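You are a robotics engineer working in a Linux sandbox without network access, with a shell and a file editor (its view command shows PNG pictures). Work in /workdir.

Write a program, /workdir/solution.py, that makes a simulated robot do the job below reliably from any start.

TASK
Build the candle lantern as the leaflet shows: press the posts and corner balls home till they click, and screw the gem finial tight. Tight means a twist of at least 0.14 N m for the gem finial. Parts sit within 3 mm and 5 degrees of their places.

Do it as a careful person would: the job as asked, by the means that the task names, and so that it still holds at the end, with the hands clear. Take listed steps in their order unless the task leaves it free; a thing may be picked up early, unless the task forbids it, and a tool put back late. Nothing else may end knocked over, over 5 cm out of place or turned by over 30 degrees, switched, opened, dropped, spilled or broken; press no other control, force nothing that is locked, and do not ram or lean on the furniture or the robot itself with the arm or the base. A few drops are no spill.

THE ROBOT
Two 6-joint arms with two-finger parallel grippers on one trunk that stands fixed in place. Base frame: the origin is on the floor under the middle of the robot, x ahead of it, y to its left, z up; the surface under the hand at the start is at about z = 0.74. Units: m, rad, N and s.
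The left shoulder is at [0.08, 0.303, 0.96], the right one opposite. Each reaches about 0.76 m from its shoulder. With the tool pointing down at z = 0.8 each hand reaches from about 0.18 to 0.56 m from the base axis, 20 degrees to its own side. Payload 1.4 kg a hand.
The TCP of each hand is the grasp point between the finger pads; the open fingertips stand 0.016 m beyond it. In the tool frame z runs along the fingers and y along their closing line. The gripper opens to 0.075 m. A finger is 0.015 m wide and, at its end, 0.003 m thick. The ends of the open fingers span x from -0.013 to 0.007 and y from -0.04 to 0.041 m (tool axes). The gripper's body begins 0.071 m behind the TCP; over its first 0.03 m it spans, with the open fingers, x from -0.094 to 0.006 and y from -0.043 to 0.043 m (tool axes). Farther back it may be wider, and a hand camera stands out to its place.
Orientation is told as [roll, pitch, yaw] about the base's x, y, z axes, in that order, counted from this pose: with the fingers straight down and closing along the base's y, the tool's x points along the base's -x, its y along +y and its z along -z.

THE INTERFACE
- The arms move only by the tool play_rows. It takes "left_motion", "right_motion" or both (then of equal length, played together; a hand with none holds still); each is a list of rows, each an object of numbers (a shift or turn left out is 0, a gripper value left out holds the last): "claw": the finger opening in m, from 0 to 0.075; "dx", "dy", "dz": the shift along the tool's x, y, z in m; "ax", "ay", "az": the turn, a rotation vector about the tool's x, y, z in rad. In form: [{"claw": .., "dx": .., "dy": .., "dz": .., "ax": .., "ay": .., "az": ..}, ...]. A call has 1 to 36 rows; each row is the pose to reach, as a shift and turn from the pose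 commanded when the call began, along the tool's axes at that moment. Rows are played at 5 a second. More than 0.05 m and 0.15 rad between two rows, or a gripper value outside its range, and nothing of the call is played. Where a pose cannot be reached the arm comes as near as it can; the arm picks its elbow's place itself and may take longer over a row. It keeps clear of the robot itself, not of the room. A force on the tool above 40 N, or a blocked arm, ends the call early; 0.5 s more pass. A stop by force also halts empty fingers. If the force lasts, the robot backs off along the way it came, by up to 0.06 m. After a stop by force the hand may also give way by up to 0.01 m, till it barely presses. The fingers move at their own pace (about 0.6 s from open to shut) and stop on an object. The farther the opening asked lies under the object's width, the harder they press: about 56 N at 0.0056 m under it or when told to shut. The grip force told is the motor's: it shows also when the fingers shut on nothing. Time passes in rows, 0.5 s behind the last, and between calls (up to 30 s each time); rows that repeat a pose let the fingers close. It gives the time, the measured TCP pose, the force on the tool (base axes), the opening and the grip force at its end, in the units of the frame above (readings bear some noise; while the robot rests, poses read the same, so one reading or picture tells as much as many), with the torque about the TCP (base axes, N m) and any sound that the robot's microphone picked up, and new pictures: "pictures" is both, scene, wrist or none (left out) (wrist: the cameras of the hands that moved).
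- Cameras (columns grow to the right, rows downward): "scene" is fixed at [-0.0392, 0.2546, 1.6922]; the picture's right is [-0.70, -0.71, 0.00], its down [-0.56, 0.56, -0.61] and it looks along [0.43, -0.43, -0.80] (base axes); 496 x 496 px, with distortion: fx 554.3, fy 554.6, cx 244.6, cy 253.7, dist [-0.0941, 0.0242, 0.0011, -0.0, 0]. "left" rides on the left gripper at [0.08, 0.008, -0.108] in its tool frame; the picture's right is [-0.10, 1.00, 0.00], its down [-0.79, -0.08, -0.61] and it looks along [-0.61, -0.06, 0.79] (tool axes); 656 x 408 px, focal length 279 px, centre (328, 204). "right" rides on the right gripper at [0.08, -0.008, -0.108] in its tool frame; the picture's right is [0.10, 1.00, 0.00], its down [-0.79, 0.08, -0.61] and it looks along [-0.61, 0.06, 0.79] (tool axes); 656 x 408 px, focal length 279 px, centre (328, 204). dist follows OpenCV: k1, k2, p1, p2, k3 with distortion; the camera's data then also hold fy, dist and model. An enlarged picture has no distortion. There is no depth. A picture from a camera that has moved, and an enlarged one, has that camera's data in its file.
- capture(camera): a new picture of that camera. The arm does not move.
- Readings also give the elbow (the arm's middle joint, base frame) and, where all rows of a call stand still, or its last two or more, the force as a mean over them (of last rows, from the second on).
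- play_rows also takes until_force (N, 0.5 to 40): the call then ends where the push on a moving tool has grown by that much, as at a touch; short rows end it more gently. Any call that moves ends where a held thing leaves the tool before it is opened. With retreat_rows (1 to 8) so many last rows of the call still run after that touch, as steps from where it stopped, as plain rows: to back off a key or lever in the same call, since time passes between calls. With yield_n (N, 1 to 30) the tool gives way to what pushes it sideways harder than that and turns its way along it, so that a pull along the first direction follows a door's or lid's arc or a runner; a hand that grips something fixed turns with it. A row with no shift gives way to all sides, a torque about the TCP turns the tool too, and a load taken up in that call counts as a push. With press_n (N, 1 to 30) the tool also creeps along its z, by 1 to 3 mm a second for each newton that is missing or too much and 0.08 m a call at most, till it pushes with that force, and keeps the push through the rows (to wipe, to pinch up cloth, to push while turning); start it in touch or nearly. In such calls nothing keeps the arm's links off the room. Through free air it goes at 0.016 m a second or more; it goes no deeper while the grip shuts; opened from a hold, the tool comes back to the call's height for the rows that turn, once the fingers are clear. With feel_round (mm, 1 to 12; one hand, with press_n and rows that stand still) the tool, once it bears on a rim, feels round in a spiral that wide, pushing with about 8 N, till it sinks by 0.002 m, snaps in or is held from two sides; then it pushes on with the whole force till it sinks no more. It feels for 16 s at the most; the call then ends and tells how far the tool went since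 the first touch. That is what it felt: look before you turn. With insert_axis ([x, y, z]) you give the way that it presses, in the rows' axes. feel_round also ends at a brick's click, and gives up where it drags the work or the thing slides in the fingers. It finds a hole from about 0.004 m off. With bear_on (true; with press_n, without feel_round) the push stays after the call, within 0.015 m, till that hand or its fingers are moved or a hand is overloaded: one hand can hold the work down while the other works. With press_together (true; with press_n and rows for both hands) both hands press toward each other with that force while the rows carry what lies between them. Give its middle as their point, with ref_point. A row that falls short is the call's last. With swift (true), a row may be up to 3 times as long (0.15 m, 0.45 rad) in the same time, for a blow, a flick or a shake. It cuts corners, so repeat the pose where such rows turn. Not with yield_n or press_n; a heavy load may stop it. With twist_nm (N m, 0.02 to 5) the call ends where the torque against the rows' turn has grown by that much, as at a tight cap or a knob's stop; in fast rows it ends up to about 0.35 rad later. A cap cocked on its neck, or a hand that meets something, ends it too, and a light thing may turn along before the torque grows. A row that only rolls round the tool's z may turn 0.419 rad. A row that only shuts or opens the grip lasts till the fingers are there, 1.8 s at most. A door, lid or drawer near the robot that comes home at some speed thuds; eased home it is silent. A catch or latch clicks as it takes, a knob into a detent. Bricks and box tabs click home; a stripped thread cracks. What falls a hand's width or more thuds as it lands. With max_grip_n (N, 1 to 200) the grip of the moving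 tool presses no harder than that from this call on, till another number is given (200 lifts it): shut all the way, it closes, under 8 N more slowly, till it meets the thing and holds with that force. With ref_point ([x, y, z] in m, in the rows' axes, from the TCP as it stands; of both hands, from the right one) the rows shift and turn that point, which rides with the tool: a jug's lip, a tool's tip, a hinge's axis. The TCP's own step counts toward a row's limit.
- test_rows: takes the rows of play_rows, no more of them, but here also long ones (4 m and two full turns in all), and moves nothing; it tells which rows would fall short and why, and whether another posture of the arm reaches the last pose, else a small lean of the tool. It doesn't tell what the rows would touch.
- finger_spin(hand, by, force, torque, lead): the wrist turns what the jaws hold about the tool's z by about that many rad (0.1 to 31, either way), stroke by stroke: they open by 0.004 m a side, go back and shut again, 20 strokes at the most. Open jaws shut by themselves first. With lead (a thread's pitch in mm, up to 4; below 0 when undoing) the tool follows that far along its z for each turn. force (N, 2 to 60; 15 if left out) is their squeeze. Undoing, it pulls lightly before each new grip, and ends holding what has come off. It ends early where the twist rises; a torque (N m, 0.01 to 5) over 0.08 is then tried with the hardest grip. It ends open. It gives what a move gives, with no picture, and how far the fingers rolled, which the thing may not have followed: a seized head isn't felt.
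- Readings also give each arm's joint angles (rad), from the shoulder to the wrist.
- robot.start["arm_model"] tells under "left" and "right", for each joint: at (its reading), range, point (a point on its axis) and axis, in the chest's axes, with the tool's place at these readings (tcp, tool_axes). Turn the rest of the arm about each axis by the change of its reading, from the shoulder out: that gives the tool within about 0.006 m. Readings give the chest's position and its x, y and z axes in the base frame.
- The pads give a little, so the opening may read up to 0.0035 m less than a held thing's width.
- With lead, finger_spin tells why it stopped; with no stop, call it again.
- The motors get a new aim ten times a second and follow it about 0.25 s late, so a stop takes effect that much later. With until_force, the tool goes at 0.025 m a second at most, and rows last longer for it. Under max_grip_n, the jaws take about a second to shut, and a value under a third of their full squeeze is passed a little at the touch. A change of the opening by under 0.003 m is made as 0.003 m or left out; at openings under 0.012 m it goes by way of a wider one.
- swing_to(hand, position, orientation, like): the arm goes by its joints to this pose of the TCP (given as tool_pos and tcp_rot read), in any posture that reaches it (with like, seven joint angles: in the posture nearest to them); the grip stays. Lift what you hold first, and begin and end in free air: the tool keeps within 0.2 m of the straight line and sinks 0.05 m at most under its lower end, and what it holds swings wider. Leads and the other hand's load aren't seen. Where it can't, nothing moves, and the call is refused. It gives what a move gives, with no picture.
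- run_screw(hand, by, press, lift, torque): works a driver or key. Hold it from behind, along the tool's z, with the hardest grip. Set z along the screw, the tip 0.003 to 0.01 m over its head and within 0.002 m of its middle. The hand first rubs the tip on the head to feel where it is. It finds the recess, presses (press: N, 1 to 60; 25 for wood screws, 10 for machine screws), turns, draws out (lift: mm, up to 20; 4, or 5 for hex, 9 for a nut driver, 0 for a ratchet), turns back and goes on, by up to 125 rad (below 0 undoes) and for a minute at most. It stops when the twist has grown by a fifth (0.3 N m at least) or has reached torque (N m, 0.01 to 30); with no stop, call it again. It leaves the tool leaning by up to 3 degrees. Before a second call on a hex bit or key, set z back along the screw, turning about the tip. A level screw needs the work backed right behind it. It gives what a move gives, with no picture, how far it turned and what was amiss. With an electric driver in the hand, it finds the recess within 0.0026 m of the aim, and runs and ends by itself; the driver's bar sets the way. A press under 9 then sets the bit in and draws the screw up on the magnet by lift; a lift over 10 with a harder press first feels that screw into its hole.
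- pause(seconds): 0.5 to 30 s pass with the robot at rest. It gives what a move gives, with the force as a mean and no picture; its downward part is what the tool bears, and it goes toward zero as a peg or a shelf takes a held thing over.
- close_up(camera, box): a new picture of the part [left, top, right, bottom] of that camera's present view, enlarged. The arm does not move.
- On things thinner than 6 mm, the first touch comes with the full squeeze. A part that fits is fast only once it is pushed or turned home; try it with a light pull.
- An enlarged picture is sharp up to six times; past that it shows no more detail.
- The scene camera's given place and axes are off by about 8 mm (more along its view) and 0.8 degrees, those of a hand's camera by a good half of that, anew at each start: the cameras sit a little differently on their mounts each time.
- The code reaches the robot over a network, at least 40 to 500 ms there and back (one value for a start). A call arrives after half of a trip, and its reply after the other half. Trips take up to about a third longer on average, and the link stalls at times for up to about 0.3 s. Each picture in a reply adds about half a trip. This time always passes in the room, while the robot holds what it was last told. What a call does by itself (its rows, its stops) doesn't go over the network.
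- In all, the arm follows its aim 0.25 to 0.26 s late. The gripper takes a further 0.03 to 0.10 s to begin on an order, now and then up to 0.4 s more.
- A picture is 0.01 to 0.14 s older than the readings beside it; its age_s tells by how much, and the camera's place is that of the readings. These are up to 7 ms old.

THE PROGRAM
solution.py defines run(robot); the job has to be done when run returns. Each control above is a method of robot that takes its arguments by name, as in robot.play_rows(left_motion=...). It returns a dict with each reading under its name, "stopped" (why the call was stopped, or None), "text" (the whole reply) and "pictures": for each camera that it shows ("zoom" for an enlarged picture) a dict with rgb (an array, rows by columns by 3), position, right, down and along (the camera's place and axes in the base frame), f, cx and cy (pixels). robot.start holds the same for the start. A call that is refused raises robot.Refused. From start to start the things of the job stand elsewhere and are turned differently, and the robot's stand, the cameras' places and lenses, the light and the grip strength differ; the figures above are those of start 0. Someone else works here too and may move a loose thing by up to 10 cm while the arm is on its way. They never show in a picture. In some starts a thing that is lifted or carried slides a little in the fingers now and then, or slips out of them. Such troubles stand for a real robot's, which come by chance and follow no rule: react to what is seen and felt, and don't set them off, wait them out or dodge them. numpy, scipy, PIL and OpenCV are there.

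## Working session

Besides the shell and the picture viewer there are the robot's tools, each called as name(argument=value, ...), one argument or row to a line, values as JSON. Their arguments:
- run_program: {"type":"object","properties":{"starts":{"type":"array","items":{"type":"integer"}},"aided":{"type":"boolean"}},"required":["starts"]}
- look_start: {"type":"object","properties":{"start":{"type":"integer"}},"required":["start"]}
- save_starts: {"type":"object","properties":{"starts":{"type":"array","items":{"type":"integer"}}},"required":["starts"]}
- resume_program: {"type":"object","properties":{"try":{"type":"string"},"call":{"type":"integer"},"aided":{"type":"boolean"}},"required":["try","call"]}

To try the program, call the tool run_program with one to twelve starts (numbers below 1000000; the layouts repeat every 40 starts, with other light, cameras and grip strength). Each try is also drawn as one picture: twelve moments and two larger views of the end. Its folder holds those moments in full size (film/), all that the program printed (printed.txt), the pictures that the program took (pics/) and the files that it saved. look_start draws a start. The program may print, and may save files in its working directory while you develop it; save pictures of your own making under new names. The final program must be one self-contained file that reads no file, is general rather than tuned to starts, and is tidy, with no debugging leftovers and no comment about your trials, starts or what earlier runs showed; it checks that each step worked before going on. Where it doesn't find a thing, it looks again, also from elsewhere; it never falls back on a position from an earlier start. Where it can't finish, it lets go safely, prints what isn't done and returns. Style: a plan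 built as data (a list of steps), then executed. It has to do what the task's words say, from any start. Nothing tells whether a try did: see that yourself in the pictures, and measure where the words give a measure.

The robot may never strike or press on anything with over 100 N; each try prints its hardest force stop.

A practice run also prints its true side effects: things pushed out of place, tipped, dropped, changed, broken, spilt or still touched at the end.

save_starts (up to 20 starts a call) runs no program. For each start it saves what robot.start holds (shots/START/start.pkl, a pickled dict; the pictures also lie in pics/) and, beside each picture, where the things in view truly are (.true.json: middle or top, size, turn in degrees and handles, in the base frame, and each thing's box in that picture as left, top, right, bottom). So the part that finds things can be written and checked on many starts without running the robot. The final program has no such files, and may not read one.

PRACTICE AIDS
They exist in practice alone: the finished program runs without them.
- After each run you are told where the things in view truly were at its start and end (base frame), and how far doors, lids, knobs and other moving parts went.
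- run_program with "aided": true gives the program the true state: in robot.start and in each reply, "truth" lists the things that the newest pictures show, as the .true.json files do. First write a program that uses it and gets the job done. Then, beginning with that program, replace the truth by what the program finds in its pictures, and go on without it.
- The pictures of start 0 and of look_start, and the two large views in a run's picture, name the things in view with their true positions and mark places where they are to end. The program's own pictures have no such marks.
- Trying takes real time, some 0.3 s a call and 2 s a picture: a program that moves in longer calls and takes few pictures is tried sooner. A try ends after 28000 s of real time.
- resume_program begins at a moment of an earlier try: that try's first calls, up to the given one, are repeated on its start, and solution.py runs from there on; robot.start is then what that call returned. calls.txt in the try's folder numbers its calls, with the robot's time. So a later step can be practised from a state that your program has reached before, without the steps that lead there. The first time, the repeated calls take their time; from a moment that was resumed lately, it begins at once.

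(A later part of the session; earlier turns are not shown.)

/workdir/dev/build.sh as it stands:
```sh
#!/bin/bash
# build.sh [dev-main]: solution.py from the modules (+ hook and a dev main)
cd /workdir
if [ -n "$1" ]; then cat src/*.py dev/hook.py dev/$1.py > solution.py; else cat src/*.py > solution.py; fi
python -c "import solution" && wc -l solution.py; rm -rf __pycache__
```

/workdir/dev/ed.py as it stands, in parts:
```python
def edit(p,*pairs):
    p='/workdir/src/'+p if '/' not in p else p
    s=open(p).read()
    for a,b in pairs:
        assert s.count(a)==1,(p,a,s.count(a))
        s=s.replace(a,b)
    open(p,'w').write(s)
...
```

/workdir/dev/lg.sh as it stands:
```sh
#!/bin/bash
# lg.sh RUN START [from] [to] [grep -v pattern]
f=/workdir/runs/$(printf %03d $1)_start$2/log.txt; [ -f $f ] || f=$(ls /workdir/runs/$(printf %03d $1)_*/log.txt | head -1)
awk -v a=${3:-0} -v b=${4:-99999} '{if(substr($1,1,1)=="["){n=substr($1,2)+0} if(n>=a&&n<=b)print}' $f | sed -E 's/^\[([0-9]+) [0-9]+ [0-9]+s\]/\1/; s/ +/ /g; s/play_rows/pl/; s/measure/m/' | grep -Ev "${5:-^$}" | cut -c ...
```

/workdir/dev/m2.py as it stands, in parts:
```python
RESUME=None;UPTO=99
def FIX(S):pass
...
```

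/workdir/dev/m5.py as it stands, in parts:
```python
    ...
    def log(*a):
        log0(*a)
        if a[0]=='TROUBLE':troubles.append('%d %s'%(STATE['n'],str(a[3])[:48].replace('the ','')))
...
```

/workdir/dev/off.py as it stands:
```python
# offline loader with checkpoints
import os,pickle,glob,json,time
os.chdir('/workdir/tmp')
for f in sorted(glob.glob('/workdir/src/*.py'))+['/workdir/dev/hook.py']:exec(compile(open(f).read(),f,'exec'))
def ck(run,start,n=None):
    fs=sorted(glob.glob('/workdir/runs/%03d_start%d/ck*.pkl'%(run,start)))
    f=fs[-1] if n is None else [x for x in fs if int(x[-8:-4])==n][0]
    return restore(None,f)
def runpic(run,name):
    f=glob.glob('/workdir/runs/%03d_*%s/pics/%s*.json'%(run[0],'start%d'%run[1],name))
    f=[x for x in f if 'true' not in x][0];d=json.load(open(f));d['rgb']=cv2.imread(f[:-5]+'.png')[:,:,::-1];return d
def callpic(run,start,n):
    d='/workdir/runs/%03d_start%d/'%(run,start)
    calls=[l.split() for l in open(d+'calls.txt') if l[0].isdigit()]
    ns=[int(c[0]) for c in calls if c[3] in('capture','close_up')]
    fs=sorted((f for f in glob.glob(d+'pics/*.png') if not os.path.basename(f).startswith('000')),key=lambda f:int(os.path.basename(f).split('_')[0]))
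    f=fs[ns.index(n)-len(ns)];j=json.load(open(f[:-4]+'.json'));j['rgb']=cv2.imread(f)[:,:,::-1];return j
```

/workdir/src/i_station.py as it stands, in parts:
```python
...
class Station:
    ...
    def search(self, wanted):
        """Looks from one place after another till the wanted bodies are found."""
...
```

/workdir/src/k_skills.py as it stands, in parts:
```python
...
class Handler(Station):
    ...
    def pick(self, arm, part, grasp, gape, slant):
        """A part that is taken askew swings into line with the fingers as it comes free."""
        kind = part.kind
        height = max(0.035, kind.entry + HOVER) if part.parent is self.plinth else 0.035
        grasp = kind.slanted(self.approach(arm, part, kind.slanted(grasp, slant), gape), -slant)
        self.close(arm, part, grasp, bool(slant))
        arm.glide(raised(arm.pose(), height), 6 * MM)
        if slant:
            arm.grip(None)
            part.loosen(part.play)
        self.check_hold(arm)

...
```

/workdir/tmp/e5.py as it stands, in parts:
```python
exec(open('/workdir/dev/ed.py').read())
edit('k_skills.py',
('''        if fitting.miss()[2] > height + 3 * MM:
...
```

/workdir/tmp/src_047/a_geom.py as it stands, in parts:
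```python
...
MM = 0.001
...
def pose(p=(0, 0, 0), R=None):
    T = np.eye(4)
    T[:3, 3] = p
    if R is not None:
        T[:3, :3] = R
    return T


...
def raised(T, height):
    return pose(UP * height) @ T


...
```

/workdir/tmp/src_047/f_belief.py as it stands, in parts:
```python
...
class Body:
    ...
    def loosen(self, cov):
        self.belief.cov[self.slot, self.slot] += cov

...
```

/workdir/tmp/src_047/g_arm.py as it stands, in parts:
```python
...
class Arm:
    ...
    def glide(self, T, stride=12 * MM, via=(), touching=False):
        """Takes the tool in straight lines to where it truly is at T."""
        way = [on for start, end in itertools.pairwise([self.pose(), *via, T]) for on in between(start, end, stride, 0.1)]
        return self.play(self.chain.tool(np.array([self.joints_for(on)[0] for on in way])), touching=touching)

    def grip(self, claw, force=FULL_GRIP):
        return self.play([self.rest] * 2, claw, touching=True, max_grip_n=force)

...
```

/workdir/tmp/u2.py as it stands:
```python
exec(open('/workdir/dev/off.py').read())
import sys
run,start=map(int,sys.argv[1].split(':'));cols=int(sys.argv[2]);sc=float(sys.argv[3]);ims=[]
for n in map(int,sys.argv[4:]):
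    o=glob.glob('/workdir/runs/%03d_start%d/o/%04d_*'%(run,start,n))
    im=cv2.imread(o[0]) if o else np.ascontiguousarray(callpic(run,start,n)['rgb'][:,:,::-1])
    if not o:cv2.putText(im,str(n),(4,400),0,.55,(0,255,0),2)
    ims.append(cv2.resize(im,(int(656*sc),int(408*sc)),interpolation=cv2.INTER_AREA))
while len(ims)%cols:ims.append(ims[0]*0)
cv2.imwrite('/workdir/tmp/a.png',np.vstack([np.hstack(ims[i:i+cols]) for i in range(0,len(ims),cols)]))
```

```bash
cd /workdir && sed -n 110,232p src/g_arm.py; sed -n 36,120p src/i_station.py
```

```text
        self.errors, self.known = self.errors + step, None

    def joints_for(self, T):
        """The joint readings at which the tool truly is at T, and their room to the limits."""
        read = T
        for _ in range(3):
            q = self.chain.solve(read)[0]
            read = nudged(self.chain.tool(q), gap(T, self.truly(q)[0]))
        return self.chain.solve(read)

    def posture(self):
        """The joint angles that a flawless arm would have with its tool where this one's truly is."""
        return self.chain.solve(self.pose())[0]

    def spheres(self, claw=None):
        """Spheres in the tool frame that cover the hand and its load."""
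        spheres = hand_spheres(round((self.opening if claw is None else claw) / MM))
        load = moved(self.held.T, skin(self.held.kind)) if self.held else np.zeros((0, 3))
        return np.vstack([spheres, np.c_[load, np.zeros(len(load))]])

    def obstacle(self, T):
        """For the tool at T: the hand's shape with its load, its pose, and spheres along the arm."""
        joints = self.chain.frames(self.chain.solve(T)[0])[0]
        limbs = np.vstack([np.linspace(a, b, 7) for a, b in zip(joints[1:4], joints[2:5])])
        hull = Shape().add(hand_hull(round(self.opening / MM)), np.eye(4))
        return hull.add(self.held.shape, self.held.T) if self.held else hull, T, limbs

    def sense(self, read):
        q = self.chain.solve(read)[0]
        way = np.linalg.norm(q - self.q)
        keep = math.exp(-way / 0.35 - 0.08 * min(1, way / 0.01))
        wobble = slice(self.slot.start, self.slot.start + 6)
        self.belief.restate(wobble, keep * np.eye(len(self.belief.cov))[wobble], np.eye(6) * (1 - keep ** 2) * WOBBLE ** 2)
        self.errors[:6] *= keep
        self.read, self.q, self.known = read, q, None

    def hear(self, reply):
        self.sense(read_pose(reply, self.name))
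        self.opening, self.reply = reply[self.name + "_opening"], reply
        self.force = np.array(reply[self.name + "_force"])
        self.clicked |= bool(re.search("snap|click", str(reply.get("heard"))))
        return reply

    def rows(self, reads, claw=None):
        rows, vector = [], np.zeros(3)
        for read in reads:
            step = inv(self.rest) @ read
            short = turn_of(step[:3, :3])
            vector = min(short, short - 2 * math.pi * unit(short), key=lambda way: np.linalg.norm(way - vector))
            rows.append(dict(zip(ROW_KEYS, np.r_[step[:3, 3], vector].tolist())))
            if claw is not None:
                rows[-1]["claw"] = float(np.clip(claw, 0, WIDEST))
        return rows

    def play(self, reads, claw=None, touching=False, **options):
        """Plays poses, given as they would be read, until a call is stopped or falls short. Rows count from rest, the pose
        that the arm takes when nothing holds it back; so in free air each call makes up for the error of the one before."""
        reads = [T for start, end in itertools.pairwise([self.rest, *reads]) for T in between(start, end, 0.045, 0.14)]
        for first in range(0, len(reads), 36):
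            batch = reads[first:first + 36]
            reply = self.hear(self.robot.play_rows(**{self.name + "_motion": self.rows(batch, claw)}, **options))
            short = last_short_row(reply)
            aimed = [self.rest, *batch][max(short - 2, 0) if short else -1]
            self.rest = aimed if touching and not reply["stopped"] else self.read
            if short and touching: log("REST", gap(self.rest, self.read) / U)  #dev
            if reply["stopped"] or short:
                return reply["stopped"]

    def reaches(self, poses):
        """Whether the robot agrees to take the tool to these poses, as far as its own body goes."""
        joints = [self.joints_for(T)[0] for T in poses]
        way = np.linspace(self.q, joints[0], 3 + int(np.abs(joints[0] - self.q).max() / 0.35))[1:-1]
        rows = self.rows(self.chain.tool(np.vstack([way, joints])))
        return last_short_row(self.robot.test_rows(**{self.name + "_motion": rows})) <= len(way)

    def swing(self, corners, claw=None, pace=1.0):
        """Goes through joint postures, easing in and out."""
        corners = np.vstack([self.q, corners])
        fine = np.vstack([np.linspace(a, b, 40) for a, b in zip(corners, corners[1:])])
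        reads = self.chain.tool(fine)
        shifts = np.linalg.norm(np.diff(reads[:, :3, 3], axis=0), axis=1) / 0.036
        turns = Rotation.from_matrix(reads[1:, :3, :3] @ reads[:-1, :3, :3].transpose(0, 2, 1)).magnitude() / 0.125
        way = np.r_[0, np.cumsum(np.maximum(shifts, turns) / pace)]
        speeds = np.r_[0.5, np.ones(max(0, math.ceil(way[-1] - 1.25))), 0.5, 0.25]
        marks = np.cumsum(speeds) / speeds.sum() * way[-1]
        return self.play(self.chain.tool(np.array([np.interp(marks, way, joint) for joint in fine.T]).T), claw)

    def glide(self, T, stride=12 * MM, via=(), touching=False):
        """Takes the tool in straight lines to where it truly is at T."""
        way = [on for start, end in itertools.pairwise([self.pose(), *via, T]) for on in between(start, end, stride, 0.1)]
        return self.play(self.chain.tool(np.array([self.joints_for(on)[0] for on in way])), touching=touching)

    def grip(self, claw, force=FULL_GRIP):
        return self.play([self.rest] * 2, claw, touching=True, max_grip_n=force)

    def bearing(self, q, force, point):
        """The pose to command so that the tool, kept at posture q, pushes straight down at one of its own points."""
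        tool = self.chain.tool(q)
        lever = carry(tool, tool @ pose(point))[:3] @ self.chain.jacobian(q)
        return self.chain.tool(q - force * lever[2] / STIFFNESS)

    def give(self, point):
        """How far one of the tool's own points yields upwards, in m per N."""
        return moved(self.read, point)[2] - moved(self.bearing(self.q, 1.0, point), point)[2]

    def press(self, force, point):
        """Pushes straight down and eases off again."""
        shares = np.r_[np.linspace(0.15, 1, 7), 1, 1, 0.7, 0.4, 0.15, 0.05]
        self.play([self.bearing(self.q, force * share, point) for share in shares], touching=True)
        if last_short_row(self.reply):
            self.play([self.read], touching=True)

    def swivel(self, angle, stride, force, point, twist):
        """Turns about the vertical through one of the tool's own points while pushing down on it. Tells whether the
        twist was reached, and how far the tool turned."""
        start, count = self.pose(), math.ceil(abs(angle) / stride)
        tools = [swivelled(angle * (k + 1) / count, moved(start, point)) @ start for k in range(count)]
        stopped = self.play([self.bearing(self.joints_for(T)[0], force, point) for T in tools], touching=True, twist_nm=twist)
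        turned = angle / 2 + yaw_of(yawed(-angle / 2) @ self.pose() @ inv(start))
        if not stopped:
            self.play([self.read])
        return "torque" in (stopped or ""), turned
class Station:
    def __init__(self, robot):
        self.robot, self.rng = robot, np.random.default_rng(0)
        self.start_afresh()

    def start_afresh(self):
        """Takes nothing as known but where each camera sees its own fingers."""
        self.belief, reply = Belief(), self.robot.pause(seconds=0.5)
        self.arms = [Arm(self.robot, self.belief, name, reply) for name in ("right", "left")]
        self.bodies = {name: Body(self.belief, kind, name) for name, kind in KIT.items()}
        self.plinth, self.rack, self.stocked = self.bodies["plinth"], self.bodies["rack"], False
        self.gold = [[] for _ in PANE_SLOTS]    # how golden the pane in each slot has looked so far
        self.lost, self.aim, self.shunned = {}, None, []
        self.front = math.inf   # the table is known to reach this near to the robot
        for arm in self.arms:
            arm.grip(14 * MM)
            self.look(arm, [arm])

    def other(self, arm):
        return self.arms[arm is self.arms[0]]

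    def located(self):
        return [body for body in self.bodies.values() if body.root().parent]

    def missing(self):
        return [body for body in self.bodies.values() if not body.parent]

    def holder(self):
        return next((arm for arm in self.arms if arm.held), None)

    def lose(self, body, why="is not where it should be"):
        """Gives up where a body is; it will be searched for around there."""
        ghosts = [(thing.shape, thing.pose()) for thing in self.located() if body in thing.line()]
        T, parent, body.parent = body.pose(), body.parent, None
        middle = moved(T, body.kind.middle)
        if parent in self.arms:
            parent.held, parent, ghosts, body.T = None, None, [], T
        self.lost[body] = Trace(parent, middle, ghosts)
        raise Trouble(f"the {body.name} {why}")

    # Getting about

    def room(self, arm=None, without=(), other_at=None):
        """What stands on the table; for a given arm also the other arm, where it is or with its tool at a pose."""
        things = [(body.shape, body.pose()) for body in self.located()
                  if body not in without and body.root().parent is self.belief]
        things += [ghost for trace in self.lost.values() for ghost in trace.ghosts]
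        things.append((LEAFLET, pose(self.rack.T[:3, 3])) if self.rack.parent else (UNSEEN, np.eye(4)))
        other = arm and self.other(arm)
        return Room(things, other and other.obstacle(other.pose() if other_at is None else other_at), self.shunned)

    def travel(self, arm, T, claw=None):
        """Takes the tool to T along a free path; where the robot will not follow it, along one farther from the other arm."""
        self.aim = arm.chain, T
        if arm.chain.solve(T)[1] < -0.05:
            raise Trouble(f"the place is out of the {arm.name} arm's reach")
        room = self.room(arm)
        early = claw if room.clearance(arm.chain, arm.posture()[None], arm.spheres(claw))[0] > 0 else None
        for room.wariness in (2.4, 2.4, 5, 1):
            path = room.path(arm.chain, arm.posture(), arm.chain.solve(T)[0], arm.spheres(early), self.rng)
            if path and arm.swing([arm.joints_for(arm.chain.tool(q))[0] for q in path], early):
                raise Trouble(f"the {arm.name} arm was stopped ({arm.reply['stopped']})")
            if np.linalg.norm(gap(T, arm.pose()) * (1, 1, 1, 0.05, 0.05, 0.05)) < 16 * MM:
                return arm.grip(claw) if claw != early else None
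            log("NOT THERE", path and len(path), gap(T, arm.pose()) / U, arm.q, arm.joints_for(T), arm.reply[arm.name + "_joint angles"])
        raise Trouble(f"the {arm.name} arm finds no way to its place")

    def park(self, arm, first=True):
        """Takes the arm to its own side; if its way is barred, the other arm goes before it."""
        side = np.sign(arm.chain.base[1])
        T = tool_pose((0.23, 0.54 * side, 1.0), 0.9 * side)
        try:
            if np.linalg.norm(gap(T, arm.pose())[:3]) > 0.05:
                self.travel(arm, T)
        except Trouble:
            if not first:
                raise
            for mover in (self.other(arm), arm):
                self.park(mover, False)

    def choose(self, choices, tries=30):
        """The cheapest choice that the robot agrees to, if any; a refusal also counts against the choices like it."""
        choices = [choice for choice in choices if choice.cost < NEVER]
        costs, ends = np.array([choice.cost for choice in choices]), np.array([choice.tools[-1] for choice in choices])
        for _ in range(min(tries, len(choices))):
```

```bash
cd /workdir && grep -n "stopped" runs/048_start133/log.txt | head -3 | cut -c1-420; python tmp/u2.py 48:133 2 0.9 651 654 661 662; grep -n "FETCH\|TROUBLE\|CHECKPOINT" runs/048_start133/log.txt | cut -c1-130 | sed -n 14,34p
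```

```text
357:[294 479 63s] play_rows r 13 [-0.91  0.76 -0.05 -0.02 -0.46 -0.15]  F[4. 2. 2.] T[ 0.   -0.04 -0.04] w7.4 {'stopped': 'stopped in row 6 (right hand): the force on the tool passed its limit at 40 N (the readings are from after the stop); the commanded pose is now the measured one', 'heard': 'snap', 'stops so far': '1, the hardest at 40 N', 'stopped in row 6 (right hand)': 'the force on the tool passed its limit at
358:[294 479 63s]    TEXT heard: snap | stops so far: 1, the hardest at 40 N | stopped in row 6 (right hand): the force on the tool passed its limit at 40 N (the readings are from after the stop); the commanded pose is now the measured one
764:[665 980 122s] play_rows r 3 [23.17 -7.94  3.09  2.16  4.51 -2.13]  F[ 0. -0.  1.] T[ 0.09 -0.06 -0.03] w0.0 {'stopped': 'stopped in row 3 (right hand): the held thing left the tool; the commanded pose is now the measured one', 'heard': 'thud', 'stops so far': '1, the hardest at 40 N', 'stopped in row 3 (right hand)': 'the held thing left the tool; the commanded pose is now the measured one'}
362:[296 483 63s] CHECKPOINT near right post
364:[298 487 64s] FETCH post 4 left cost 4.4 tilt 36 [-6.32  0.   94.3 ] slant 0
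502:[422 672 85s] CHECKPOINT mirror pane at the back
503:[423 672 85s] FETCH mirror right cost 3.0 tilt 36 [ 8.86  0.   79.68] slant 0
608:[520 787 100s] CHECKPOINT left lattice pane
610:[522 797 101s] FETCH pane 1 left cost 3.6 tilt 36 [-8.86  0.   79.68] slant 0
744:[646 942 118s] CHECKPOINT right lattice pane
746:[648 954 120s] FETCH pane 2 right cost 13.2 tilt 60 [19.8   0.   87.27] slant 10
766:[665 980 122s] TROUBLE right lattice pane : the right arm was stopped (stopped in row 3 (right hand): the held thing left the 
767:[665 980 122s] TROUBLE right lattice pane : the pane 2 is not where it should be
775:[671 995 125s] FETCH pane 3 left cost 18.0 tilt 49 [29.12  0.   91.5 ] slant 10
899:[786 1141 149s] CHECKPOINT front lattice pane
900:[786 1141 150s] TROUBLE front lattice pane : the pane 2 is where no hand can take it
908:[791 1155 153s] TROUBLE front lattice pane : the pane 2 is where no hand can take it
915:[795 1167 155s] TROUBLE front lattice pane : the pane 2 is where no hand can take it
922:[799 1176 157s] TROUBLE front lattice pane : the pane 2 is where no hand can take it
```

View /workdir/tmp/a.png

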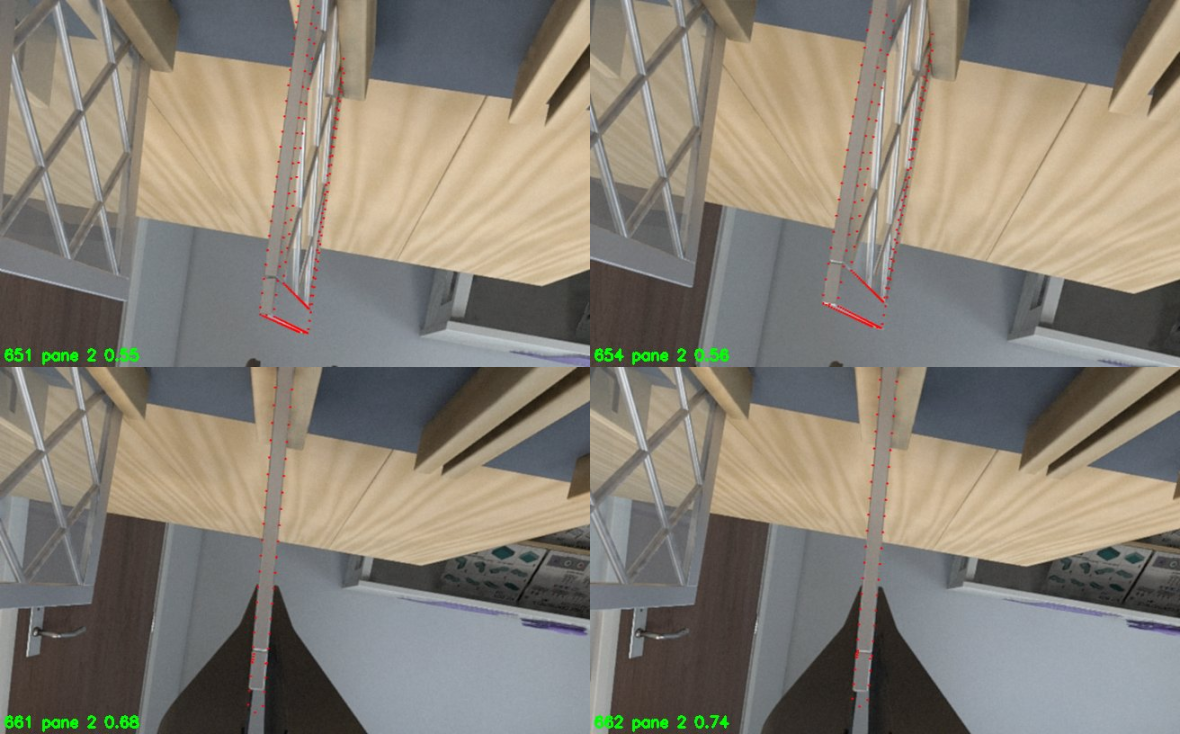

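```bash
cd /workdir && cat > tmp/v5.py <<'E'
import re,glob,numpy as np,collections
v=collections.defaultdict(list)
for f in sorted(glob.glob('/workdir/runs/04[23678]_start*/log.txt')):
    L=open(f).read().split('\n')
    for i,l in enumerate(L):
        m=re.search(r'FETCH (pane \d|mirror) (\w+) .*tilt (\d+) \[(.*?)\] slant (\S+)',l)
        if m:
            ws=[]
            for k in L[i+1:i+45]:
                if 'PLACE' in k or 'TROUBLE' in k:break
                w=re.search(r'play_rows.*T\[(.*?)\] w(\S+)',k)
                if w and float(w[2])<9:ws.append((float(w[2]),np.abs(np.array(w[1].split(),float)).max()))
            if not ws:continue
            nxt=[re.search(r'measure . rack True.*moved \[(.*?)\]',k) for k in L[i+12:i+400]];nxt=[np.array(k[1].split(),float) for k in nxt if k]
            mv=nxt[0] if nxt else np.zeros(6)
            v[abs(int(m[5]))].append(ws[-1][0])
            if abs(int(m[5]))>=10 or ws[-1][0]>2.3:print(f[14:27],l[1:5],m[1],m[2][0],m[3],m[4].split()[0],m[5],[(a,round(float(b),2)) for a,b in ws],'rack %.0f %.0f'%(np.hypot(*mv[:2]),mv[5]))
for s in v:print(s,len(v[s]),np.percentile(v[s],[0,50,90,100]))
E
python tmp/v5.py; sed -n 1,100p src/j_grasps.py
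```

```text
042_start81/l 592  pane 2 r 36 8.86 5 [(3.0, 0.19), (2.7, 0.05), (2.7, 0.06)] rack 2 0
042_start88/l 744  pane 3 l 16 -17.2 10 [(3.6, 0.29), (2.8, 0.05), (2.2, 0.04)] rack 0 0
043_start92/l 606  pane 3 l 37 -8.86 -10 [(6.8, 0.18), (2.6, 0.12), (2.0, 0.01)] rack 3 4
043_start93/l 640  pane 2 r 49 -5.8 10 [(5.4, 0.26), (2.7, 0.07), (2.0, 0.15)] rack 24 -6
043_start94/l 661  pane 3 l 15 -17.2 10 [(3.8, 0.44), (2.9, 0.04), (2.1, 0.02)] rack 0 0
046_start128/ 706  pane 3 l 15 -17.2 10 [(3.5, 0.37), (2.9, 0.06), (2.0, 0.04)] rack 0 0
047_start133/ 623  pane 2 r 49 -5.8 10 [(5.4, 0.19), (2.6, 0.06), (1.9, 0.03)] rack 20 -6
047_start133/ 912  pane 3 l 37 -8.86 -10 [(2.6, 0.2), (2.6, 0.08), (1.9, 0.05)] rack 0 0
047_start134/ 645  pane 3 l 15 -17.2 10 [(3.6, 0.48), (2.7, 0.05), (2.1, 0.07)] rack 0 0
048_start133/ 648  pane 2 r 60 19.8 10 [(3.5, 0.36), (3.2, 0.18), (3.2, 0.13)] rack 12 -6
048_start133/ 671  pane 3 l 49 29.12 10 [(5.8, 0.21), (2.6, 0.11), (2.2, 0.03)] rack 3 -0
048_start142/ 851  pane 3 l 37 -8.86 -10 [(5.5, 0.27), (2.7, 0.04), (2.0, 0.09)] rack 0 0
048_start145/ 797  pane 3 l 15 -17.2 10 [(3.6, 0.43), (2.8, 0.05), (2.0, 0.04)] rack 0 0
0 176 [1.9 2.1 2.2 2.3]
5 14 [1.9 2.1 2.2 2.7]
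10 12 [1.9 2.  2.2 3.2]


# ---------------------------------------------------------------------------
# Choosing grasps
# ---------------------------------------------------------------------------

GAPE = 13 * MM          # the fingers open this much wider than a part to take it
SLACK = 7 * MM          # and this much to let it go
HOVER = 18 * MM         # a part is brought this high over the mouth of its seat
SPARE = 4 * MM          # and a grasp is chosen so that it could be brought this much higher
HAND_OVER = 6.0         # what passing a part to the other hand costs
REGRASP = 4.0           # what standing it on the table to take it anew costs
FIRST_TURN = 40 * DEG
TIPS = 6 * MM           # the opening at which the fingertips press on a part
FINGERTIP = np.array([-0.5, 0, 15.7]) * MM


def standoff(kind, grasp):
    """How far back from a grasp the fingers are well clear of the part."""
    return float(np.clip(FINGER[0, 0] * MM - moved(inv(grasp), kind.corners)[:, 2].min() + 18 * MM, 35 * MM, 70 * MM))


def cheapest(costs, count, limit):
    """The indices, axis by axis, of at most so many of the least costs under the limit."""
    return np.unravel_index(np.argsort(costs, axis=None)[:min(count, (costs < limit).sum())], costs.shape)


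def steepness(tools):
    return (np.arccos(np.clip(-tools[..., 2, 2], -1, 1)) / 0.65) ** 2


def spheres_at(opening):
    return hand_spheres(round(min(opening, WIDEST) / MM))


def jaws(kind, gape):
    """Spheres for the hand, both while it holds a part and when it is opened by the gape."""
    shut = spheres_at(kind.width - MM)
    return np.vstack([spheres_at(kind.width + gape), shut[shut[:, 2] > 0]])


@functools.lru_cache(maxsize=None)
def awkwardness(kind, slant=0):
    """The cost of each grasp by itself: only the fingers' pads may touch the part."""
    opening = round((kind.width + SLACK) / MM) + 3 * bool(slant)
    spheres = hand_spheres(opening)
    free = [min((kind.shape.distance(moved(grasp, spheres[:, :3])) - spheres[:, 3]).min(),
                hand_hull(opening).distance(moved(inv(grasp), skin(kind))).min())
            for grasp in kind.slanted(kind.grasps, slant)]
    return np.where(np.array(free) > 0.3 * MM, kind.awkward + bool(slant) + (slant / 8) ** 2, NEVER)


def crowding(kind, grasp, others):
    """The cost of a second hand at each of the other grasps while one holds the part; either may open and back off."""
    hull, facing = hand_hull(round(kind.width / MM - 1)), inv(grasp) @ others
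    free = np.where(facing[:, 2, 2] < 0.4, 1.0, 0.0)
    for gape, back in ((-MM, 0), (GAPE, 0), (GAPE / 2, 0), (GAPE, 10 * MM)):
        spheres = (spheres_at(kind.width + gape) - (0, 0, back, 0)).astype(np.float32)
        for ways in (facing, np.linalg.inv(facing)):
            clear = free > MM
            points = spheres[:, :3] @ ways[clear, :3, :3].transpose(0, 2, 1) + ways[clear, None, :3, 3]
            apart = hull.distance(points.reshape(-1, 3)).reshape(-1, len(spheres)) - spheres[:, 3]
            free[clear] = np.minimum(free[clear], apart.min(1))
    return np.where(free > MM, 14 * MM / (np.abs(free) + 0.5 * MM), NEVER)


@functools.lru_cache(maxsize=None)
def pair_costs(kind):
    """For each two grasps, the cost of passing the part from the first to the second."""
    usable = np.flatnonzero(awkwardness(kind) < NEVER)
    turns = kind.turns[::max(1, len(kind.turns) // 4)]
    costs = np.full((len(kind.grasps),) * 2, NEVER)
    for first in usable:
        seconds = usable[usable >= first]
        costs[first, seconds] = costs[seconds, first] = crowding(
            kind, kind.grasps[first], (turns[:, None] @ kind.grasps[seconds]).reshape(-1, 4, 4)).reshape(len(turns), -1).min(0)
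    return costs + awkwardness(kind) + HAND_OVER


def pick_costs(room, arm, kind, place, gape=GAPE, slant=0):
    """By turn and grasp, in a room without the part."""
    tools = place @ kind.turns[:, None] @ kind.slanted(kind.grasps, slant)
    blind = room.blind((backed(0.03)(tools) @ arm.camera.T)[..., :3, 3], tools[..., :3, 3])
    costs = room.costs(arm.chain, tools, jaws(kind, gape), [backed(0.05), lifted(0.035)])
    return costs + steepness(tools) + awkwardness(kind, slant) + 4 * blind


def place_costs(room, arm, kind, seats, grasps, entry=None):
    """By seat and grasp; the finial must also be turned a little at once, to take the thread."""
    tools, entry = raised(seats, kind.drop)[:, None] @ grasps, entry or kind.entry
    lifts = [lifted(entry + HOVER), backed(0.035)]
    if kind is FINIAL:
        lifts.append(lambda T: swivelled(-FIRST_TURN, seats[0, :3, 3]) @ T)
    blind = room.blind((lifts[0](tools) @ arm.camera.T)[..., :3, 3], raised(seats, entry)[:, None, :3, 3])
    return room.costs(arm.chain, tools, jaws(kind, SLACK), lifts) + steepness(tools) + 2 * blind


def stands(room, arms, front, kind, attitude):
    """A few poses on level, free ground, within easy reach, for a part that is turned like attitude."""
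    T = pose(R=attitude[:3, :3]) @ pose(-kind.middle)
```

```bash
cd /workdir && cat > tmp/e1.py <<'E'
exec(open('/workdir/dev/ed.py').read())
edit('k_skills.py',
('''        """A part that is taken askew swings into line with the fingers as it comes free."""
''','''        """A part that is taken askew swings into line with the fingers as it comes free; till then it wedges them apart."""
'''),
("""        if slant:
            arm.grip(None)
            part.loosen(part.play)
""","""        for lift in range(4 if slant else 0):
            arm.grip(None)
            part.loosen((9 if lift else 1) * part.play)
            if arm.opening < kind.width - 0.55 * MM:
                break
            arm.glide(raised(arm.pose(), 18 * MM), 6 * MM)
"""))
edit('j_grasps.py',("kind.awkward + bool(slant) + (slant / 8) ** 2","kind.awkward + bool(slant) + (slant / 4.5) ** 2"))
E
python tmp/e1.py; sed 's#^RESUME=None;UPTO=99#RESUME="/workdir/runs/048_start133/ck0646.pkl";UPTO=12#' dev/m2.py > dev/m4.py; cat dev/m4.py; cat src/e_kin.py | sed -n 20,80p
```

```text
RESUME="/workdir/runs/048_start133/ck0646.pkl";UPTO=12
def FIX(S):pass
def run(robot):
    spy=Spy(robot);S=None;troubles=[]
    global log
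    log0=log
    def log(*a):
        log0(*a)
        if a[0]=='TROUBLE':troubles.append('%d %s'%(STATE['n'],str(a[3])[:48].replace('the ','')))
    try:
        if RESUME:
            S=restore(spy,RESUME if isinstance(RESUME,str) else RESUME(robot));FIX(S)
        else:
            S=Builder(spy);S.done=0
        STATE['S']=S
        while S.done<min(UPTO,len(PLAN)):
            step=PLAN[S.done];checkpoint(S,step.name)
            carry_out(S,step);S.done+=1
        checkpoint(S,'end')
    except Trouble as e:print('STOP',step.name,e)
    except Cap:print('CAP',step.name)
    except Exception:log(traceback.format_exc());print(traceback.format_exc()[-500:])
    STATE['cap']=STATE['n']+200
    try:report(S);withdraw(S)
    except (Exception,Cap):log(traceback.format_exc());print(traceback.format_exc()[-300:])
    print('calls',STATE['n'],'done',S.done,'; '.join(troubles)[:400])
        self.upper, self.fore = np.linalg.norm(elbow - shoulder), np.linalg.norm(wrist - elbow)
        self.link = link @ (side - wrist)
        self.hand = axes @ (reach - self.link * link) * [1, 0, 1]
        self.crook = at[2] - math.acos(unit(elbow - shoulder) @ unit(wrist - elbow))
        half = np.diff(limits, axis=1)[:, 0] / 2
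        swings = np.sort(np.sign(self.base[1]) * np.array([-1.42, 2.5]))    # inwards, the trunk is in the way
        self.low = np.r_[swings[0], limits[1, 0], self.crook, -half[3:]]
        self.high = np.r_[swings[1], limits[1:3, 1], half[3:]]

    def frames(self, q):
        """Joint points (..., 6, 3), joint axes (..., 6, 3) and the tool pose (..., 4, 4)."""
        q = np.asarray(q, float)[..., None]
        swing, shoulder, elbow, pitch, side, roll = np.moveaxis(q, -2, 0)
        out = np.concatenate([np.cos(swing), np.sin(swing), 0 * swing], -1)
        across = np.cross(UP, out)

        def way(angle):
            return np.sin(angle) * out + np.cos(angle) * UP

        total = shoulder + elbow + pitch
        points = [self.base + 0 * out, self.base + self.offset * out]
        for length, angle in ((self.upper, shoulder), (self.fore, shoulder + elbow - self.crook), (self.link, total)):
            points.append(points[-1] + length * way(angle))
        back = way(total + math.pi / 2)
        z = np.cos(side) * way(total) - np.sin(side) * across
        x = np.cos(roll) * back + np.sin(roll) * np.cross(z, back)
        T = np.zeros(q.shape[:-2] + (4, 4))
        T[..., :3, :] = np.stack([x, np.cross(z, x), z, points[-1] + self.hand[0] * x + self.hand[2] * z], -1)
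        T[..., 3, 3] = 1
        return np.stack(points + points[-1:], -2), np.stack([UP + 0 * out, across, across, across, back, z], -2), T

    def tool(self, q):
        return self.frames(q)[2]

    def jacobian(self, q):
        points, axes, T = self.frames(q)
        return np.vstack([np.cross(axes, T[:3, 3] - points).T, axes.T])

    def solve(self, T):
        """Joint angles for tool poses, and the room (rad) to the nearest limit; below 0 is out of reach."""
        x, z = T[..., :3, 0], T[..., :3, 2]
        hub = T[..., :3, 3] - self.hand[0] * x - self.hand[2] * z - self.base
        swing = np.arctan2(hub[..., 1], hub[..., 0])
        out = np.stack([np.cos(swing), np.sin(swing), 0 * swing], -1)
        side = -np.arcsin(np.clip((z * np.cross(UP, out)).sum(-1), -1, 1))
        total = np.arctan2((z * out).sum(-1), z[..., 2]) % (2 * math.pi)
        back = np.cos(total)[..., None] * out - np.sin(total)[..., None] * UP
        roll = np.arctan2((x * np.cross(z, back)).sum(-1), (x * back).sum(-1))
        far = np.hypot(hub[..., 0], hub[..., 1]) - self.offset - self.link * np.sin(total)
        high = hub[..., 2] - self.link * np.cos(total)
        cosine = (far ** 2 + high ** 2 - self.upper ** 2 - self.fore ** 2) / (2 * self.upper * self.fore)
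        bend = np.arccos(np.clip(cosine, -1, 1))
        shoulder = np.arctan2(far, high) - np.arctan2(self.fore * np.sin(bend), self.upper + self.fore * np.cos(bend))
        q = np.stack([swing, shoulder, bend + self.crook, total - shoulder - bend - self.crook, side, roll], -1)
        room = np.minimum(q - self.low, self.high - q)
        room[..., 2] = np.minimum(0.8 * (1 - cosine), self.high[2] - q[..., 2])
        return q, room.min(-1)


def read_pose(reply, hand):
    return pose(reply[hand + "_tool_pos"], Rotation.from_euler("xyz", reply[hand + "_tcp_rot"]).as_matrix() @ FINGERS_DOWN)
```

```bash
cd /workdir && dev/build.sh m4 && sed -i 's#(slant / 4.5) \*\* 2#(slant / 8) ** 2#' solution.py && grep -c "slant / 8" solution.py
```

```text
2725 solution.py
1
```

resume_program(
  try="048_start133",
  call=646,
)

```text
start 133: the program ran to its end; ended at 1222 s after 225 calls; force stops 1, the hardest at 40 N; side effects: none; picture: runs/049_start133/film.png
truly, at the start (base frame, m): lantern plinth middle [0.543, -0.099, 0.753], turned 6.0 degrees; mirror pane middle [0.378, 0.17, 0.797], turned -88.0 degrees; lattice pane middle [0.446, 0.172, 0.797], turned -88.0 degrees; lattice pane middle [0.514, 0.174, 0.797], turned -88.0 degrees; lattice pane middle [0.582, 0.176, 0.797], turned -88.0 degrees; candle cup middle [0.403, -0.295, 0.76], turned -90.0 degrees; battery candle middle [0.403, -0.375, 0.781], turned -90.0 degrees; top frame middle [0.553, -0.325, 0.759], turned -90.0 degrees; lantern roof middle [0.598, -0.517, 0.774], turned 133.0 degrees; grooved post middle [0.383, 0.05, 0.808], turned -88.0 degrees; grooved post middle [0.451, 0.052, 0.808], turned -88.0 degrees; grooved post middle [0.519, 0.054, 0.808], turned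 -88.0 degrees; grooved post middle [0.587, 0.056, 0.808], turned -88.0 degrees; gem finial middle [0.378, -0.455, 0.76], turned 127.0 degrees; corner ball middle [0.312, -0.362, 0.75], turned 138.0 degrees; corner ball middle [0.46, -0.386, 0.758], turned -139.0 degrees
truly, at the end (base frame, m): lantern plinth middle [0.366, -0.152, 0.753], turned 10.0 degrees; mirror pane middle [0.415, -0.143, 0.809], turned -80.0 degrees; lattice pane middle [0.357, -0.104, 0.809], turned 10.0 degrees; lattice pane middle [0.376, -0.201, 0.809], turned -170.0 degrees; lattice pane middle [0.317, -0.161, 0.809], turned -80.0 degrees; candle cup middle [0.366, -0.152, 0.772], turned 145.0 degrees; battery candle middle [0.365, -0.152, 0.797], turned 66.0 degrees; top frame middle [0.553, -0.325, 0.759], turned -90.0 degrees; lantern roof middle [0.598, -0.517, 0.774], turned 133.0 degrees; grooved post middle [0.407, -0.094, 0.808], turned -169.0 degrees; grooved post middle [0.424, -0.193, 0.808], turned -78.0 degrees; grooved post middle [0.308, -0.112, 0.808], turned -170.0 degrees; grooved post middle [0.326, -0.21, 0.808], turned -170.0 degrees; gem finial middle [0.378, -0.455, 0.76], turned 127.0 degrees; corner ball middle [0.312, -0.362, 0.75], turned 138.0 degrees; corner ball middle [0.46, -0.386, 0.758], turned -139.0 degrees
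calls 871 done 12 759 fingers do not get round pane 3
```

```bash
cd /workdir && W=150 dev/lg.sh 49 133 646 700 ' m [lr] (post|plinth)' | sed 's/{.stops.*//' | head -48
```

```text
646 CHECKPOINT right lattice pane MEM 96
647 pl l 24 [-17.55 652.51 -82.97 -10.12 30.23 -41.42] F[3. 4. 2.] T[ 0.02 -0.04 -0.01] w9.9 
648 FETCH pane 2 right cost 13.2 tilt 60 [19.8 0. 87.27] slant 10
649 pl r 14 [-129.46 99.41 359.38 2.49 8.25 -29.24] F[5. 2. 0.] T[-0.04 0.05 0.05] w16.0 
650 m r rack True sup 0.84 seen 0.23 surp 3 moved [-1.7 -0.1 0.6 -0.1 0.1 0.1] z1.0 MEM 204
651 m r pane 2 True sup 0.58 seen 0.58 surp 1 moved [ 0.3 -0.3 -0. 0.1 -2.2 -0.3] z2.4 MEM 234
652 m r right True sup 0.85 seen 1.00 surp 0 moved [-0. -0. -0. -0. 0. -0.] z2.6
653 pl r 2 [ 0.22 4.93 10.31 1.39 -0.23 -1.25] F[ 6. 3. -0.] T[-0.08 0.11 0.05] w16.0 
654 m r pane 2 True sup 0.58 seen 0.57 surp 1 moved [-0.7 0.3 -0.5 -0. 0.1 0.1] z2.4
655 m r right True sup 0.85 seen 1.00 surp 0 moved [-0. -0. -0. -0. 0. -0.] z2.6
656 pl r 8 [ 4.89 -1.06 57.64 -0.13 0.33 0.12] F[-11. -8. 0.] T[ 0.1 -0.1 0. ] w16.0 
657 pl r 1 [ 0.75 0.3 1.77 -0.28 0.6 0.3 ] F[-4. -4. -0.] T[ 0.01 -0.05 0.01] w16.0 
658 pl r 2 [0. 0. 0. 0. 0. 0.] {'max_grip_n': 10} F[2. 1. 1.] T[-0.15 0.09 0.25] w3.5 
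659 pl r 6 [-31.01 -3.62 -16.18 -0.43 -0.14 -0.29] F[-1. -1. -3.] T[-0.03 0. 0.05] w3.5 
660 pl r 2 [0. 0. 0. 0. 0. 0.] F[-1. -0. -2.] T[ 0.05 -0.05 0.15] w2.9 
661 pl r 4 [-15.66 -1.59 -9.49 0.02 -0.02 -0.06] F[-1. -1. -1.] T[ 0.05 -0.03 0.02] w1.9 
662 pl r 2 [0. 0. 0. 0. 0. 0.] F[-1. -0. -1.] T[ 0.07 -0.01 0.02] w1.9 
663 m r pane 2 True sup 0.60 seen 0.48 surp 1 moved [ 0.9 1.1 -2. 0.2 -0.4 0.3] z1.5
664 m r pane 2 True sup 0.63 seen 0.47 surp 1 moved [ 0.2 1. -1.2 0.8 -0.1 0.1] z1.5
664 PLACE costs [ 4.83 1000002.49]
666 pl r 15 [ 114.59 73.76 -392. 63.68 5.35 43.68] F[2. 1. 1.] T[-0.03 0.04 0.04] w1.9 
666 LOOKOUTS 549 [3.89 3.94 3.97 3.97]
668 pl l 22 [ 445.66 -373.81 11.49 43.05 -13.55 132.88] F[ 4. -4. 2.] T[0.07 0.04 0.06] w9.9 
670 m r pane 2 True sup 0.68 seen 0.46 surp 0 moved [ 0.7 0.1 -0.8 0.1 -0.6 -0. ] z1.5
679 m l pane 2 True sup 0.63 seen 0.91 surp 13 moved [ 10.4 1.8 -10.7 1.2 -4.2 -0.6] z3.8
679 ALIGN [ 3.14 6.22 7.41 2.01 -4.95 -3.77] doubt 0.99
680 pl r 4 [ 0.07 -3.5 4.87 -2.6 5. -2.99] F[-3. -0. 1.] T[ 0. 0.07 -0.05] w1.9 
681 pl r 4 [ 0.01 0.62 0.37 -0.3 0.71 -0.41] F[1. 3. 2.] T[-0.02 0.09 -0.08] w1.9 
682 pl r 4 [-0.16 0.96 0.23 0.01 0.02 0.24] F[-0. 0. 2.] T[-0.03 0.05 -0.01] w1.9 
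683 pl r 4 [-0.03 0.46 -0.01 0.04 -0.09 0.31] F[-2. 1. 1.] T[ 0. 0.1 -0.02] w1.9 
684 m r pane 2 True sup 0.71 seen 0.51 surp 0 moved [-0. -0.1 -0.2 -0. -0.1 0. ] z2.0
693 m l pane 2 True sup 0.57 seen 0.90 surp 1 moved [-0.3 -0.3 0. -0.1 -0.1 0.1] z3.8
693 ALIGN [-0.39 -0.68 7.2 0.02 0. 0.02] doubt 0.85
694 pl r 4 [13.61 0.23 10.67 0.01 0.1 0.01] F[ 1. -1. 1.] T[-0.04 0.05 0. ] w1.9 
694 DOWN [ 0.25 0.32 89.03 -0.1 -0.01 0. ]
695 m r pane 2 True sup 0.71 seen 0.49 surp 0 moved [-0.1 -0. -0.1 -0. -0. -0. ] z2.0
```

```bash
cd /workdir && dev/build.sh m2 && rm -rf tmp/src_050 && cp -r src tmp/src_050; df -h /workdir | tail -1
```

```text
2725 solution.py
/dev/vda        252G   46G   36G  56% /
```

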